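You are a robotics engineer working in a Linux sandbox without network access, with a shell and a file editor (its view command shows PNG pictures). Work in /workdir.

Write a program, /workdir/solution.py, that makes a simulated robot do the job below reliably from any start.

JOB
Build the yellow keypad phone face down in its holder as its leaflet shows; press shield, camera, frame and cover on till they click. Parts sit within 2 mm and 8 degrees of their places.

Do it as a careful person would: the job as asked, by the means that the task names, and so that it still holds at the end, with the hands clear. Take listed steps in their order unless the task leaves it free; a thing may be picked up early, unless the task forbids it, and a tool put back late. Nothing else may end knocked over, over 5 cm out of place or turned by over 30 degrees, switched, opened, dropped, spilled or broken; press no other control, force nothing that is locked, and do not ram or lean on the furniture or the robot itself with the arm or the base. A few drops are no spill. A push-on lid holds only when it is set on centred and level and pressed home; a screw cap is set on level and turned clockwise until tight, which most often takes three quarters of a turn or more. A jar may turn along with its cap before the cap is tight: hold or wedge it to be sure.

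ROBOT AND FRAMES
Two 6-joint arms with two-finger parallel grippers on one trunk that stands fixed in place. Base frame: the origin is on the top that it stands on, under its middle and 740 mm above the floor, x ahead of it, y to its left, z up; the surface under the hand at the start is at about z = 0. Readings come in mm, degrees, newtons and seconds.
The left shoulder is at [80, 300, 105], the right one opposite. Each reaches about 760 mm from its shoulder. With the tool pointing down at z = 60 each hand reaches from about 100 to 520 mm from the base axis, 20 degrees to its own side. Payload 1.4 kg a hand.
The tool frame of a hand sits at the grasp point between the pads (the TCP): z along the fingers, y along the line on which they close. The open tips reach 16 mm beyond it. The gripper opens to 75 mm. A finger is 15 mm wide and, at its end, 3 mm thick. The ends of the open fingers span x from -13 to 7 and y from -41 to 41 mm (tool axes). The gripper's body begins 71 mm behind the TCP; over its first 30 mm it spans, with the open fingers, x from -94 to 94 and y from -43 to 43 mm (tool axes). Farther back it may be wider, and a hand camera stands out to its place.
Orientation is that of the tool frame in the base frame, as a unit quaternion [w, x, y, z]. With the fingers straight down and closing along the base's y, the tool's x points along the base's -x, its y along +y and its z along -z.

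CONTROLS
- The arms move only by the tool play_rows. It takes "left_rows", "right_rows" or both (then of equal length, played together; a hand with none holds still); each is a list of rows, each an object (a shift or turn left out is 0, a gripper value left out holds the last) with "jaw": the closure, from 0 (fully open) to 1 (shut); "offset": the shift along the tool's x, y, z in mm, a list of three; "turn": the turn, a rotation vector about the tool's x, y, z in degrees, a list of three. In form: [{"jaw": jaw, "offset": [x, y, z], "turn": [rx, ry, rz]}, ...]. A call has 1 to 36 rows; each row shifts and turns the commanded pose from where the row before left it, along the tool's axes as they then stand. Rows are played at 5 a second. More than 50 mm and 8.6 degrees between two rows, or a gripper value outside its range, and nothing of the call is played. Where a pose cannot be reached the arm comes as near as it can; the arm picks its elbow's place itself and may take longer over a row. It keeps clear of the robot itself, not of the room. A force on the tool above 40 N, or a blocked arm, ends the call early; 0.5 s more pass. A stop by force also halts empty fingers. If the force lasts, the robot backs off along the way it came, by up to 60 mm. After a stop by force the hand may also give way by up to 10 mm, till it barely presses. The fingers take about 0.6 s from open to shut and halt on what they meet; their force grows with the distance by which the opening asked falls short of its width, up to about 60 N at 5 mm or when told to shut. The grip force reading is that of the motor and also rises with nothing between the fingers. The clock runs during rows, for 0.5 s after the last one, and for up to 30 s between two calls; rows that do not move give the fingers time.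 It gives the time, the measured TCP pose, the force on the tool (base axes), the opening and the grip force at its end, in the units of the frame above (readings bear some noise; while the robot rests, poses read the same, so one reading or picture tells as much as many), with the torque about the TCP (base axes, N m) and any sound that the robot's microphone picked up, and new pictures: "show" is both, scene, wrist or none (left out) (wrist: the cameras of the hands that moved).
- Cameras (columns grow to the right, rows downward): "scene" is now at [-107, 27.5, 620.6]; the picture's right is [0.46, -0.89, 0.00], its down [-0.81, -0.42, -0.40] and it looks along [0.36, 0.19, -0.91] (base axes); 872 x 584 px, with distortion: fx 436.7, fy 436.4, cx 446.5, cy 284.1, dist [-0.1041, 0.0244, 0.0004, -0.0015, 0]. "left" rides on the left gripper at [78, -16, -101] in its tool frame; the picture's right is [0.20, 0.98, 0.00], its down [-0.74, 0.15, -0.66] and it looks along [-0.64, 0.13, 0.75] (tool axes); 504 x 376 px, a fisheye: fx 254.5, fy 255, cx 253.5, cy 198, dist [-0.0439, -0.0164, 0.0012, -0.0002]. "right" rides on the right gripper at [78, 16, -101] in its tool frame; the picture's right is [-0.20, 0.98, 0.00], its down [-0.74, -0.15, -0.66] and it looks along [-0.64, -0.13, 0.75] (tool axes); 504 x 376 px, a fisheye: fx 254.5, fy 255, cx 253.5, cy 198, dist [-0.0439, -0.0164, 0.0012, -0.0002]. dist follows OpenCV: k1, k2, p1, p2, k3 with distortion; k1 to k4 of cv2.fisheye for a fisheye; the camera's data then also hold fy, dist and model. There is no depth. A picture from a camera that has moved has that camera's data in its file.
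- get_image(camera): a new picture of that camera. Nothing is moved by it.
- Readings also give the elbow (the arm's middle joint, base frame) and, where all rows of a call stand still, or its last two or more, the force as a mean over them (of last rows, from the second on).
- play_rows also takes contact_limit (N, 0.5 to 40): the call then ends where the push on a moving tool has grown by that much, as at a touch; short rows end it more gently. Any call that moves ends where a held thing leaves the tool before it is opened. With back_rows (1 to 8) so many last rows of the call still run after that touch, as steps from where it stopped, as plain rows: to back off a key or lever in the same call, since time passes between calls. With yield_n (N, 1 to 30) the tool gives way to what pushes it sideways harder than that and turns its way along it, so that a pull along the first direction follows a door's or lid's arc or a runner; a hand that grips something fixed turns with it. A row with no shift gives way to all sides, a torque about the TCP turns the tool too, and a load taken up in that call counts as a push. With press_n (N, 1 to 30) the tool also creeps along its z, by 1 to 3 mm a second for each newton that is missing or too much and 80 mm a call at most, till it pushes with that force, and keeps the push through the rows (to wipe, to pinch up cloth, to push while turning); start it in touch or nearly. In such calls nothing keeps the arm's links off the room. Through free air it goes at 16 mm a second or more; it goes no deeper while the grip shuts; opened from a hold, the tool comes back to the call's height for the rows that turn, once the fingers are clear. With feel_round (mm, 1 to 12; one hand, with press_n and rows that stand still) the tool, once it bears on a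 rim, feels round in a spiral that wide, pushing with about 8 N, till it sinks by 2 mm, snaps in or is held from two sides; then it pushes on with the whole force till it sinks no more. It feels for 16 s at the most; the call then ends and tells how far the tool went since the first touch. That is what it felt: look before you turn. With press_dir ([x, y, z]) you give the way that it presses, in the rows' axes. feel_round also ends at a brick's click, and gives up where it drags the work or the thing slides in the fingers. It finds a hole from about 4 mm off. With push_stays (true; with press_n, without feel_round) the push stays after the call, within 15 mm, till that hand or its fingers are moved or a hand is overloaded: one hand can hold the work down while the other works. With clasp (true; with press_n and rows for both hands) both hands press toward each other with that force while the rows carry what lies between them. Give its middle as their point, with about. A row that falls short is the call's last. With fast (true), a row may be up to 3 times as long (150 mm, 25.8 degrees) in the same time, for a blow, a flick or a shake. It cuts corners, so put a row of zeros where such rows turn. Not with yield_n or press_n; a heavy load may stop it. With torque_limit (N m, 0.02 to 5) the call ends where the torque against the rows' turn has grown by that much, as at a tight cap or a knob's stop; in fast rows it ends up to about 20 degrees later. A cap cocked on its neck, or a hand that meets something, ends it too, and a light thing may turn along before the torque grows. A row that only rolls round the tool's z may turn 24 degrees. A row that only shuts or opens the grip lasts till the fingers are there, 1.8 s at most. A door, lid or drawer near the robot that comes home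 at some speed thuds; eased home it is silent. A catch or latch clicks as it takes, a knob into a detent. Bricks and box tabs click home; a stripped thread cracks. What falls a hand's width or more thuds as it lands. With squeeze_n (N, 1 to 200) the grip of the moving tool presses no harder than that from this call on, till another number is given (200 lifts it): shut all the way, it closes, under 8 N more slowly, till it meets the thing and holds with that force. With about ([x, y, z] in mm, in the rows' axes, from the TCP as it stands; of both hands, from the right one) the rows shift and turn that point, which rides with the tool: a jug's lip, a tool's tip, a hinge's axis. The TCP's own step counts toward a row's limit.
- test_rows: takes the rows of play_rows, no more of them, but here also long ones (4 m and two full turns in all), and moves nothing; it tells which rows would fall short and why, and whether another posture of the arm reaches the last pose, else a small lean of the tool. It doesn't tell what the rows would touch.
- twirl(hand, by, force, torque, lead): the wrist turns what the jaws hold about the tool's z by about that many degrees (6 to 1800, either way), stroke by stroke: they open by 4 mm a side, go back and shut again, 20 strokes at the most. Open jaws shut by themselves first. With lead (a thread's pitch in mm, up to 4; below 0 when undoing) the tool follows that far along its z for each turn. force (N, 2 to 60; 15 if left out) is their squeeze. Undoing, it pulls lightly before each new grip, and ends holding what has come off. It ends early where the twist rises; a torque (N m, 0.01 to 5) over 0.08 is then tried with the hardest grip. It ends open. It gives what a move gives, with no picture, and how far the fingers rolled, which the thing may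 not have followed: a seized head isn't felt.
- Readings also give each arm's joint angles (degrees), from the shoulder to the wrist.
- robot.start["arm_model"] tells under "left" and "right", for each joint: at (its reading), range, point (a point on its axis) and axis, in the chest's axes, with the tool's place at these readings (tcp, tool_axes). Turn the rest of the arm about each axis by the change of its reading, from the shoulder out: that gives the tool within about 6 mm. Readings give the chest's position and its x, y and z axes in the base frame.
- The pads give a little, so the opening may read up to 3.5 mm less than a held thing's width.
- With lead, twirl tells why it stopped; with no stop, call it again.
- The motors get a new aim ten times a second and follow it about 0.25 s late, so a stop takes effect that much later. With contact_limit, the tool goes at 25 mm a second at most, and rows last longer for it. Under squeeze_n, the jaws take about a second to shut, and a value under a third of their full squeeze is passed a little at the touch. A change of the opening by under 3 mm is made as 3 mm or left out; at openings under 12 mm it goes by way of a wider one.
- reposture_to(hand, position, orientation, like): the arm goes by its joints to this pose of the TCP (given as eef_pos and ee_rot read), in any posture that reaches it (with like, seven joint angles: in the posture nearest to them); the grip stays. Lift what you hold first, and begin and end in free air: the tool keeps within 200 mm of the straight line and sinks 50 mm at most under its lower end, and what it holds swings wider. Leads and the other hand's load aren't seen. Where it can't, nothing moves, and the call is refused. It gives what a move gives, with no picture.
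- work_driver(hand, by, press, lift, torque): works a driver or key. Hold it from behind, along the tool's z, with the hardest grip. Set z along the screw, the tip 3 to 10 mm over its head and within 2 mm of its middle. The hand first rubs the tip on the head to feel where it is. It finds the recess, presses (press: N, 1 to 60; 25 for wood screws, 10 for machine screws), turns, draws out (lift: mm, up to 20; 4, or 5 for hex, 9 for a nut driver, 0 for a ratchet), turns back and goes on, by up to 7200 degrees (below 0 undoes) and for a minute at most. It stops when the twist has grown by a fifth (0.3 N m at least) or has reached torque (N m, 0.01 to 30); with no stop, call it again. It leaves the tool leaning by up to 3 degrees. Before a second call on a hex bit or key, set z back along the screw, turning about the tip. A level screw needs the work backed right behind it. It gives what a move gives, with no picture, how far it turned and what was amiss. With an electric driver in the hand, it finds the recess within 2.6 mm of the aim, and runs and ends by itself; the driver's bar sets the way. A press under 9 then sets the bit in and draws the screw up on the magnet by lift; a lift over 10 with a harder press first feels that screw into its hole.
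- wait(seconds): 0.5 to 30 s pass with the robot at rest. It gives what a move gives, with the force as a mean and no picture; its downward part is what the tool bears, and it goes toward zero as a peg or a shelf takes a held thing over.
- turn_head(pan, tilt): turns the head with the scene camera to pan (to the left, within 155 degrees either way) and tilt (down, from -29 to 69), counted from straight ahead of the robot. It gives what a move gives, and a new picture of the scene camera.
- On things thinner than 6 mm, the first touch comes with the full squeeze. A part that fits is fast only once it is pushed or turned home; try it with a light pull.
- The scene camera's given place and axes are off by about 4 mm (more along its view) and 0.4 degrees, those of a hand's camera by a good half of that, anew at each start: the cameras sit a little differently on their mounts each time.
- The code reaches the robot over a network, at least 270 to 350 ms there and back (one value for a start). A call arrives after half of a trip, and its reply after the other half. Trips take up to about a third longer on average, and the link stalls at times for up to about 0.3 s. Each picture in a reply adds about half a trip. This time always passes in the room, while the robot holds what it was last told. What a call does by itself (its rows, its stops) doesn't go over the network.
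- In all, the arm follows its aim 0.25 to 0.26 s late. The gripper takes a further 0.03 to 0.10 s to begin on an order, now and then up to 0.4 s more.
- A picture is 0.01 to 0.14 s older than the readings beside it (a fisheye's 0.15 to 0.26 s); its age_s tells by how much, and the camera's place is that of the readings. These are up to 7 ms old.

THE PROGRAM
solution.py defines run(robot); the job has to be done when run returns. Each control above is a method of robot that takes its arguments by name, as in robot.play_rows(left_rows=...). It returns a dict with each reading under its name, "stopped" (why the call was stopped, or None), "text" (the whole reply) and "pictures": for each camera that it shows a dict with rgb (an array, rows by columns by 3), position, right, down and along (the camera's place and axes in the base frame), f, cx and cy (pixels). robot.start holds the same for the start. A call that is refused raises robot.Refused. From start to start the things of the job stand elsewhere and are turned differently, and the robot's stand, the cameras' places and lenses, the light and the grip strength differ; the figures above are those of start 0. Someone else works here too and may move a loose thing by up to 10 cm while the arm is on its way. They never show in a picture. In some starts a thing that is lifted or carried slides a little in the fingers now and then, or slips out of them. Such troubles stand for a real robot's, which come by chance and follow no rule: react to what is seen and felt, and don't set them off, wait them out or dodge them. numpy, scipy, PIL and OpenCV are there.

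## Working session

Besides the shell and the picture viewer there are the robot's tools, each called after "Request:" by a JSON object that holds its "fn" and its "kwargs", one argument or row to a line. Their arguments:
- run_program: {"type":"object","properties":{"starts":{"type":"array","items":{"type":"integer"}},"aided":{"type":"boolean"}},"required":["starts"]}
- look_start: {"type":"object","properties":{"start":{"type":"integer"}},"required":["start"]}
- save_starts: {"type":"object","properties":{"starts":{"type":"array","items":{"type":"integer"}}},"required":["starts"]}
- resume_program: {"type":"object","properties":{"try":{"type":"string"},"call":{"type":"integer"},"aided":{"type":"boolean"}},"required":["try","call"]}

Start 0 reads:
time: 0.0
left_eef_pos: [398.0, 294.8, 110.0]
left_ee_rot: [-0.005, -0.001, 1.0, -0.005]
left_contact_force: [0.4, 0.2, 0.6]
left_wrist_torque: [-0.02, 0.0, 0.0]
left_width: 75.0
left_grasp_force: 0.0
left_joint angles: [0.5, 25.2, 0.0, 77.2, 78.2, 89.5, 0.6]
left_elbow: [192.9, 299.0, 343.9]
right_eef_pos: [395.3, -296.5, 124.3]
right_ee_rot: [-0.016, -0.007, 1.0, 0.004]
right_contact_force: [-0.2, 0.8, 0.2]
right_wrist_torque: [0.01, 0.0, 0.01]
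right_width: 75.0
right_grasp_force: 0.0
right_joint angles: [0.5, 26.0, 0.0, 73.0, 82.9, 89.6, -0.3]
right_elbow: [195.8, -299.1, 342.0]
chest position: [-0.0, -0.1, 105.0]
chest axes: [[1.0, 0.0, 0.0], [0.0, 1.0, 0.0], [0.0, 0.0, 1.0]]
head pan, tilt: [27.5, 66.2]
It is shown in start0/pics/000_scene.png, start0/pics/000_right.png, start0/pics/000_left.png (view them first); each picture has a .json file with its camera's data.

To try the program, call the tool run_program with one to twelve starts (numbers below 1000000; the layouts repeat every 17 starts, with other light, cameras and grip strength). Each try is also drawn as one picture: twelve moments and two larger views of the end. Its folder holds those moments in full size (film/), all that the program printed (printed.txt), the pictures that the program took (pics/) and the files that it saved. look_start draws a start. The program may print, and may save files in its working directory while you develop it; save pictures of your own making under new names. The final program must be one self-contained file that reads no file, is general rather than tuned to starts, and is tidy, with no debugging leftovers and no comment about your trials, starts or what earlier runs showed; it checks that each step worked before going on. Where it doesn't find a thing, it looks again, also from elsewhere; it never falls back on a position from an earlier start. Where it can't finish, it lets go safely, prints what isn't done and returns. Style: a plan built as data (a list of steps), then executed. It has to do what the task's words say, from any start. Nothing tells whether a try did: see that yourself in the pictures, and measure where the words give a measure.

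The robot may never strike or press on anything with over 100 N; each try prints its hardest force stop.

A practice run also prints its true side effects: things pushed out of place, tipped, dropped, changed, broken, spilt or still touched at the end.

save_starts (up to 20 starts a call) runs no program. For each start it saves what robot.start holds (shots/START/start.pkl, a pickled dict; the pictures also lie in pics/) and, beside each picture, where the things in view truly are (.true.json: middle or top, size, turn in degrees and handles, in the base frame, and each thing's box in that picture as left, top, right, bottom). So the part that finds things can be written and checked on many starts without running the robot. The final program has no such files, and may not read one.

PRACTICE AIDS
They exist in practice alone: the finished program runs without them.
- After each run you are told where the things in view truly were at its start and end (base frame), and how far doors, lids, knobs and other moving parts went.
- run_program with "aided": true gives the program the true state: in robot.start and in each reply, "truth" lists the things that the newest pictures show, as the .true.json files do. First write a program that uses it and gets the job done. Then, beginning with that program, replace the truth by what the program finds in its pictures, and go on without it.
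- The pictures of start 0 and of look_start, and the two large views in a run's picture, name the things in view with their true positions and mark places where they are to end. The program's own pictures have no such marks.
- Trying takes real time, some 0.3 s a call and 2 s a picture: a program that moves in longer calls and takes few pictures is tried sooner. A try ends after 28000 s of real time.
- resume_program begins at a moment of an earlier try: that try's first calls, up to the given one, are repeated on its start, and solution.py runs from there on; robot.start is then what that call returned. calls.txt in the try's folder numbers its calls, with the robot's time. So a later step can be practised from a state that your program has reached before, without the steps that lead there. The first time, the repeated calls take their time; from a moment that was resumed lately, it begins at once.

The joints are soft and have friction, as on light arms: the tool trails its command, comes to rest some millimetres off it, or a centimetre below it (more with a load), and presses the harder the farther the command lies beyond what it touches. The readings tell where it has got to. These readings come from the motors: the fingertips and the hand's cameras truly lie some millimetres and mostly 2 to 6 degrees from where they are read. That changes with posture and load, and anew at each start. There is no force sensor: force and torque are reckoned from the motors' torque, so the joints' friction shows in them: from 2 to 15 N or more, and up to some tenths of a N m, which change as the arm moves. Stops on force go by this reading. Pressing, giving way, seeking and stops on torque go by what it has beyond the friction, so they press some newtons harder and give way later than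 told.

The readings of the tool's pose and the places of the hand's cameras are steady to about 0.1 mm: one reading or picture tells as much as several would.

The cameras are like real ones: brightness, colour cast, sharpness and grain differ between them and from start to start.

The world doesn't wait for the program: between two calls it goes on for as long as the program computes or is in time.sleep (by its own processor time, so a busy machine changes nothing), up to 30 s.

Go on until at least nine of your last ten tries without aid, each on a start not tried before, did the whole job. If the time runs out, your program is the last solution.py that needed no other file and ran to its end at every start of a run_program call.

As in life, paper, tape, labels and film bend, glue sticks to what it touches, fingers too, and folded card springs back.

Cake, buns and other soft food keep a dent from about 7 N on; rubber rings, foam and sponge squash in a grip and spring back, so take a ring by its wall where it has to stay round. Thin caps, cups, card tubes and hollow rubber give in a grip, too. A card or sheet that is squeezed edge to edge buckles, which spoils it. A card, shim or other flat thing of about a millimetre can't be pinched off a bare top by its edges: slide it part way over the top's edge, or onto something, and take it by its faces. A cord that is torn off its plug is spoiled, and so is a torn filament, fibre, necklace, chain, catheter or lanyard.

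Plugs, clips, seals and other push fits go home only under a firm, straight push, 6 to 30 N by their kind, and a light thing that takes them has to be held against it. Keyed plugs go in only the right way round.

```bash
cd /workdir; ls -laR . | head -50; cat start0/pics/*.json; nproc; free -g; python3 -c "import cv2, scipy, numpy; print(cv2.__version__, scipy.__version__, numpy.__version__)"
```

```text
.:
total 16
drwxr-xr-x  4 agent agent 4096 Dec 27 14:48 .
drwxr-xr-x 22 root  root  4096 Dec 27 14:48 ..
drwxr-xr-x  2 agent agent 4096 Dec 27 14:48 pics
drwxr-xr-x  3 agent agent 4096 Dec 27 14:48 start0

./pics:
total 8
drwxr-xr-x 2 agent agent 4096 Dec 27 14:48 .
drwxr-xr-x 4 agent agent 4096 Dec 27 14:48 ..

./start0:
total 12
drwxr-xr-x 3 agent agent 4096 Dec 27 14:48 .
drwxr-xr-x 4 agent agent 4096 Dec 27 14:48 ..
drwxr-xr-x 2 agent agent 4096 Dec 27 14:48 pics

./start0/pics:
total 1352
drwxr-xr-x 2 agent agent   4096 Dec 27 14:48 .
drwxr-xr-x 3 agent agent   4096 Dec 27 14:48 ..
-rw-r--r-- 1 agent agent    274 Jan  1  1970 000_left.json
-rw-r--r-- 1 agent agent 319221 Jan  1  1970 000_left.png
-rw-r--r-- 1 agent agent    274 Jan  1  1970 000_right.json
-rw-r--r-- 1 agent agent 245874 Jan  1  1970 000_right.png
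-rw-r--r-- 1 agent agent    272 Jan  1  1970 000_scene.json
-rw-r--r-- 1 agent agent 792821 Jan  1  1970 000_scene.png
{"position": [321.2, 279.2, 210.8], "right": [-0.2052, 0.9787, -0.0063], "down": [0.7443, 0.1602, 0.6483], "along": [0.6355, 0.1284, -0.7614], "f": 254.5, "cx": 253.5, "cy": 198.0, "fy": 255.0, "dist": [-0.0439, -0.0164, 0.0012, -0.0002], "model": "fisheye", "age_s": 0.201}{"position": [319.7, -282.3, 227.7], "right": [0.1884, 0.9821, 0.0005], "down": [0.761, -0.1463, 0.6321], "along": [0.6209, -0.1187, -0.7749], "f": 254.5, "cx": 253.5, "cy": 198.0, "fy": 255.0, "dist": [-0.0439, -0.0164, 0.0012, -0.0002], "model": "fisheye", "age_s": 0.237}{"position": [-107.0, 27.5, 620.6], "right": [0.461, -0.8874, 0.0], "down": [-0.8118, -0.4217, -0.4039], "along": [0.3584, 0.1862, -0.9148], "f": 436.7, "cx": 446.5, "cy": 284.1, "fy": 436.4, "dist": [-0.1041, 0.0244, 0.0004, -0.0015, 0], "model": "radial", "age_s": 0.05}2
               total        used        free      shared  buff/cache   available
Mem:               3           0           3           0           0           3
Swap:              0           0           0
4.12.0 1.16.1 2.3.5
```

View /workdir/start0/pics/000_scene.png

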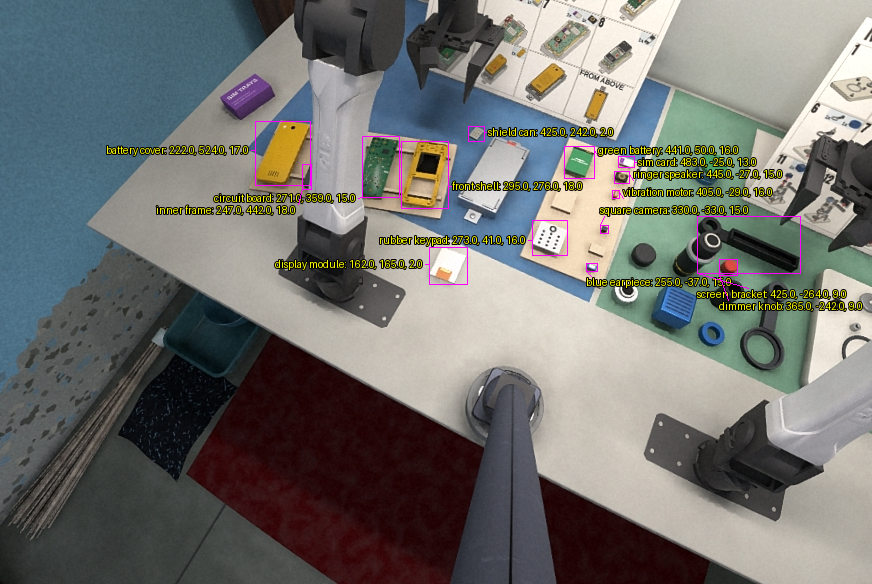

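View /workdir/start0/pics/000_left.png

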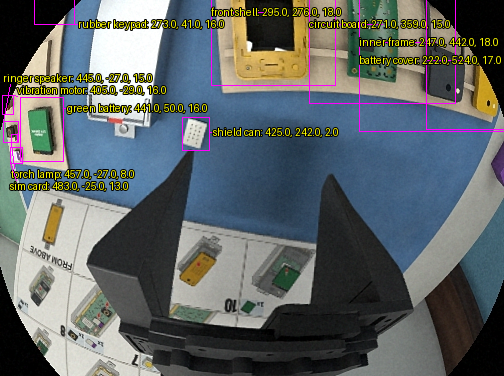

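View /workdir/start0/pics/000_right.png

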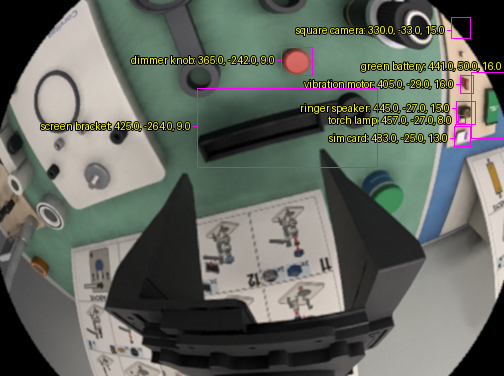

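Request:
{"fn": "save_starts", "kwargs": {
  "starts": [0,1,2,3,4,5,6,7,8,9,10,11,12,13,14,15,16]
}}

```text
shots/0: start.pkl, pics/000_scene.true.json, pics/000_right.true.json, pics/000_left.true.json
shots/1: start.pkl, pics/000_scene.true.json, pics/000_right.true.json, pics/000_left.true.json
shots/2: start.pkl, pics/000_scene.true.json, pics/000_right.true.json, pics/000_left.true.json
shots/3: start.pkl, pics/000_scene.true.json, pics/000_right.true.json, pics/000_left.true.json
shots/4: start.pkl, pics/000_scene.true.json, pics/000_right.true.json, pics/000_left.true.json
shots/5: start.pkl, pics/000_scene.true.json, pics/000_right.true.json, pics/000_left.true.json
shots/6: start.pkl, pics/000_scene.true.json, pics/000_right.true.json, pics/000_left.true.json
shots/7: start.pkl, pics/000_scene.true.json, pics/000_right.true.json, pics/000_left.true.json
shots/8: start.pkl, pics/000_scene.true.json, pics/000_right.true.json, pics/000_left.true.json
shots/9: start.pkl, pics/000_scene.true.json, pics/000_right.true.json, pics/000_left.true.json
shots/10: start.pkl, pics/000_scene.true.json, pics/000_right.true.json, pics/000_left.true.json
shots/11: start.pkl, pics/000_scene.true.json, pics/000_right.true.json, pics/000_left.true.json
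shots/12: start.pkl, pics/000_scene.true.json, pics/000_right.true.json, pics/000_left.true.json
shots/13: start.pkl, pics/000_scene.true.json, pics/000_right.true.json, pics/000_left.true.json
shots/14: start.pkl, pics/000_scene.true.json, pics/000_right.true.json, pics/000_left.true.json
shots/15: start.pkl, pics/000_scene.true.json, pics/000_right.true.json, pics/000_left.true.json
shots/16: start.pkl, pics/000_scene.true.json, pics/000_right.true.json, pics/000_left.true.json
```

```bash
cd /workdir; ls -la shots/0 shots/0/pics; cat shots/0/pics/000_scene.true.json; echo; python3 -c "
import pickle
s=pickle.load(open('shots/0/start.pkl','rb'))
for k,v in s.items():
    if k=='pictures':
        for c,p in v.items(): print(c,{kk:(vv if kk!='rgb' else vv.shape) for kk,vv in p.items()})
    else: print(k,':',v)
"
```

```text
shots/0:
total 2620
drwxr-xr-x  3 agent agent    4096 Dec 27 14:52 .
drwxr-xr-x 19 agent agent    4096 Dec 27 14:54 ..
drwxr-xr-x  2 agent agent    4096 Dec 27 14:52 pics
-rw-r--r--  1 agent agent 2669799 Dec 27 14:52 start.pkl

shots/0/pics:
total 1368
drwxr-xr-x 2 agent agent   4096 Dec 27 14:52 .
drwxr-xr-x 3 agent agent   4096 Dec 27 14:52 ..
-rw-r--r-- 1 agent agent    274 Jan  1  1970 000_left.json
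-rw-r--r-- 1 agent agent 318525 Jan  1  1970 000_left.png
-rw-r--r-- 1 agent agent   2526 Jan  1  1970 000_left.true.json
-rw-r--r-- 1 agent agent    274 Jan  1  1970 000_right.json
-rw-r--r-- 1 agent agent 239413 Jan  1  1970 000_right.png
-rw-r--r-- 1 agent agent   2450 Jan  1  1970 000_right.true.json
-rw-r--r-- 1 agent agent    272 Jan  1  1970 000_scene.json
-rw-r--r-- 1 agent agent 804004 Jan  1  1970 000_scene.png
-rw-r--r-- 1 agent agent   2661 Jan  1  1970 000_scene.true.json
{"time_s": 0.0, "things": [{"name": "front shell", "centre": [295.0, 276.0, 18.0], "size": [56.0, 134.0, 9.0], "yaw": -74.0, "tilt": 0, "foot_top_z": [13.0, 22.0], "box": [401, 141, 448, 208]}, {"name": "rubber keypad", "centre": [273.0, 41.0, 16.0], "size": [45.0, 47.0, 5.0], "yaw": -87.0, "tilt": 0, "foot_top_z": [13.0, 18.0], "box": [532, 220, 567, 255]}, {"name": "display module", "centre": [162.0, 165.0, 2.0], "size": [42.0, 52.0, 4.0], "yaw": -85.0, "tilt": 0, "foot_top_z": [0.0, 4.0], "box": [429, 247, 467, 284]}, {"name": "blue earpiece", "centre": [255.0, -37.0, 15.0], "size": [16.0, 8.0, 4.0], "yaw": -87.0, "tilt": 0, "foot_top_z": [13.0, 17.0], "box": [586, 263, 597, 271]}, {"name": "circuit board", "centre": [271.0, 359.0, 15.0], "size": [48.0, 125.0, 3.0], "yaw": -74.0, "tilt": 0, "foot_top_z": [13.0, 16.0], "box": [362, 136, 399, 197]}, {"name": "torch lamp", "centre": [457.0, -27.0, 8.0], "size": [8.0, 8.0, 4.0], "yaw": 88.0, "tilt": 0, "foot_top_z": [6.0, 10.0]}, {"name": "vibration motor", "centre": [405.0, -29.0, 16.0], "size": [7.0, 15.0, 5.0], "yaw": -87.0, "tilt": 0, "foot_top_z": [13.0, 18.0], "box": [612, 190, 619, 198]}, {"name": "ringer speaker", "centre": [445.0, -27.0, 15.0], "size": [22.0, 15.0, 5.0], "yaw": -87.0, "tilt": 0, "foot_top_z": [13.0, 18.0], "box": [614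, 171, 629, 183]}, {"name": "sim card", "centre": [483.0, -25.0, 13.0], "size": [25.0, 15.0, 1.0], "yaw": -87.0, "tilt": 0, "foot_top_z": [13.0, 14.0], "box": [618, 156, 634, 167]}, {"name": "green battery", "centre": [441.0, 50.0, 16.0], "size": [38.0, 56.0, 5.0], "yaw": -87.0, "tilt": 0, "foot_top_z": [13.0, 18.0], "box": [564, 146, 594, 178]}, {"name": "shield can", "centre": [425.0, 242.0, 2.0], "size": [26.0, 18.0, 4.0], "yaw": -6.0, "tilt": 0, "foot_top_z": [0.0, 4.0], "box": [468, 126, 484, 141]}, {"name": "square camera", "centre": [330.0, -33.0, 15.0], "size": [9.0, 9.0, 4.0], "yaw": -87.0, "tilt": 0, "foot_top_z": [13.0, 17.0], "box": [600, 225, 608, 233]}, {"name": "inner frame", "centre": [247.0, 442.0, 18.0], "size": [56.0, 134.0, 9.0], "yaw": -74.0, "tilt": 0, "foot_top_z": [13.0, 22.0], "box": [302, 164, 311, 189]}, {"name": "battery cover", "centre": [222.0, 524.0, 17.0], "size": [56.0, 134.0, 7.0], "yaw": -74.0, "tilt": 0, "foot_top_z": [13.0, 20.0], "box": [255, 121, 310, 185]}, {"name": "screen bracket", "centre": [425.0, -264.0, 9.0], "size": [171.0, 32.0, 18.0], "yaw": -90.0, "tilt": 0, "foot_top_z": [0.0, 18.0], "box": [697, 216, 800, 273]}, {"name": "dimmer knob", "centre": [365.0, -242.0, 9.0], "size": [22.0, 22.0, 17.0], "yaw": -90.0, "tilt": 0, "foot_top_z": [0.0, 17.0], "box": [719, 259, 737, 275]}]}
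stopped : None
text : time: 0.0
left_eef_pos: [398.0, 294.8, 110.0]
left_ee_rot: [-0.005, -0.001, 1.0, -0.005]
left_contact_force: [0.4, 0.2, 0.6]
left_wrist_torque: [-0.02, 0.0, 0.0]
left_width: 75.0
left_grasp_force: 0.0
left_joint angles: [0.5, 25.2, 0.0, 77.2, 78.2, 89.5, 0.6]
left_elbow: [192.9, 299.0, 343.9]
right_eef_pos: [395.3, -296.5, 124.3]
right_ee_rot: [-0.016, -0.007, 1.0, 0.004]
right_contact_force: [-0.2, 0.8, 0.2]
right_wrist_torque: [0.01, 0.0, 0.01]
right_width: 75.0
right_grasp_force: 0.0
right_joint angles: [0.5, 26.0, 0.0, 73.0, 82.9, 89.6, -0.3]
right_elbow: [195.8, -299.1, 342.0]
chest position: [-0.0, -0.1, 105.0]
chest axes: [[1.0, 0.0, 0.0], [0.0, 1.0, 0.0], [0.0, 0.0, 1.0]]
head pan, tilt: [27.5, 66.2]
time : 0.0
left_eef_pos : [398.0, 294.8, 110.0]
left_ee_rot : [-0.005, -0.001, 1.0, -0.005]
left_contact_force : [0.4, 0.2, 0.6]
left_wrist_torque : [-0.02, 0.0, 0.0]
left_width : 75.0
left_grasp_force : 0.0
left_joint angles : [0.5, 25.2, 0.0, 77.2, 78.2, 89.5, 0.6]
left_elbow : [192.9, 299.0, 343.9]
right_eef_pos : [395.3, -296.5, 124.3]
right_ee_rot : [-0.016, -0.007, 1.0, 0.004]
right_contact_force : [-0.2, 0.8, 0.2]
right_wrist_torque : [0.01, 0.0, 0.01]
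right_width : 75.0
right_grasp_force : 0.0
right_joint angles : [0.5, 26.0, 0.0, 73.0, 82.9, 89.6, -0.3]
right_elbow : [195.8, -299.1, 342.0]
chest position : [-0.0, -0.1, 105.0]
chest axes : [[1.0, 0.0, 0.0], [0.0, 1.0, 0.0], [0.0, 0.0, 1.0]]
head pan, tilt : [27.5, 66.2]
scene {'position': array([-107. ,   27.5,  620.6]), 'right': array([ 0.461 , -0.8874,  0.    ]), 'down': array([-0.8118, -0.4217, -0.4039]), 'along': array([ 0.3584,  0.1862, -0.9148]), 'f': 436.7, 'cx': 446.5, 'cy': 284.1, 'fy': 436.4, 'dist': array([-0.1041,  0.0244,  0.0004, -0.0015,  0.    ]), 'model': 'radial', 'age_s': 0.05, 'rgb': (584, 872, 3)}
right {'position': array([ 319.7, -282.3,  227.7]), 'right': array([1.884e-01, 9.821e-01, 5.000e-04]), 'down': array([ 0.761 , -0.1463,  0.6321]), 'along': array([ 0.6209, -0.1187, -0.7749]), 'f': 254.5, 'cx': 253.5, 'cy': 198.0, 'fy': 255.0, 'dist': array([-0.0439, -0.0164,  0.0012, -0.0002]), 'model': 'fisheye', 'age_s': 0.237, 'rgb': (376, 504, 3)}
left {'position': array([321.2, 279.2, 210.8]), 'right': array([-0.2052,  0.9787, -0.0063]), 'down': array([0.7443, 0.1602, 0.6483]), 'along': array([ 0.6355,  0.1284, -0.7614]), 'f': 254.5, 'cx': 253.5, 'cy': 198.0, 'fy': 255.0, 'dist': array([-0.0439, -0.0164,  0.0012, -0.0002]), 'model': 'fisheye', 'age_s': 0.201, 'rgb': (376, 504, 3)}
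arm_model : {'left': {'at': [0.53, 25.25, 0.0, 77.18, 78.21, 89.5, 0.63], 'range': [[-148.0, 173.0], [-88.0, 118.0], [0.0, 0.0], [2.0, 175.0], [-88.0, 88.0], [2.0, 178.0], [-118.0, 118.0]], 'point': [[60.0, 300.0, -40.9], [80.0, 299.8, 0.0], [80.0, 299.8, 0.0], [192.6, 298.7, 238.8], [444.8, 296.4, 244.7], [483.4, 296.1, 170.3], [443.6, 296.1, 135.4]], 'axis': [[0.0, 0.0, -1.0], [0.0093, 1.0, 0.0], [0.0, 0.0, 0.0], [0.0093, 1.0, 0.0], [0.0093, 1.0, 0.0], [0.9999, -0.0093, -0.0111], [0.0112, 0.0086, 0.9999]], 'slides': [False, False, False, False, False, False, False], 'tcp': [398.1, 294.9, 4.9], 'tool_axes': [[-0.9999, -0.0017, 0.0112], [-0.0018, 1.0, -0.0086], [-0.0112, -0.0086, -0.9999]]}, 'right': {'at': [0.48, 26.02, 0.0, 72.98, 82.89, 89.63, -0.33], 'range': [[-148.0, 173.0], [-88.0, 118.0], [0.0, 0.0], [2.0, 175.0], [-88.0, 88.0], [2.0, 178.0], [-118.0, 118.0]], 'point': [[60.0, -300.0, -40.9], [80.0, -299.8, 0.0], [80.0, -299.8, 0.0], [195.8, -298.8, 237.3], [447.2, -296.7, 258.2], [484.2, -296.4, 182.9], [443.6, -296.5, 148.9]], 'axis': [[0.0, 0.0, 1.0], [-0.0084, 1.0, 0.0], [0.0, 0.0, 0.0], [-0.0084, 1.0, 0.0], [-0.0084, 1.0, 0.0], [-0.9994, -0.0084, 0.033], [-0.033, 0.0062, -0.9994]], 'slides': [False, False, False, False, False, False, False], 'tcp': [395.3, -296.4, 19.5], 'tool_axes': [[-0.9994, -0.0141, 0.0329], [-0.0139, 0.9999, 0.0067], [-0.033, 0.0062, -0.9994]]}}
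```

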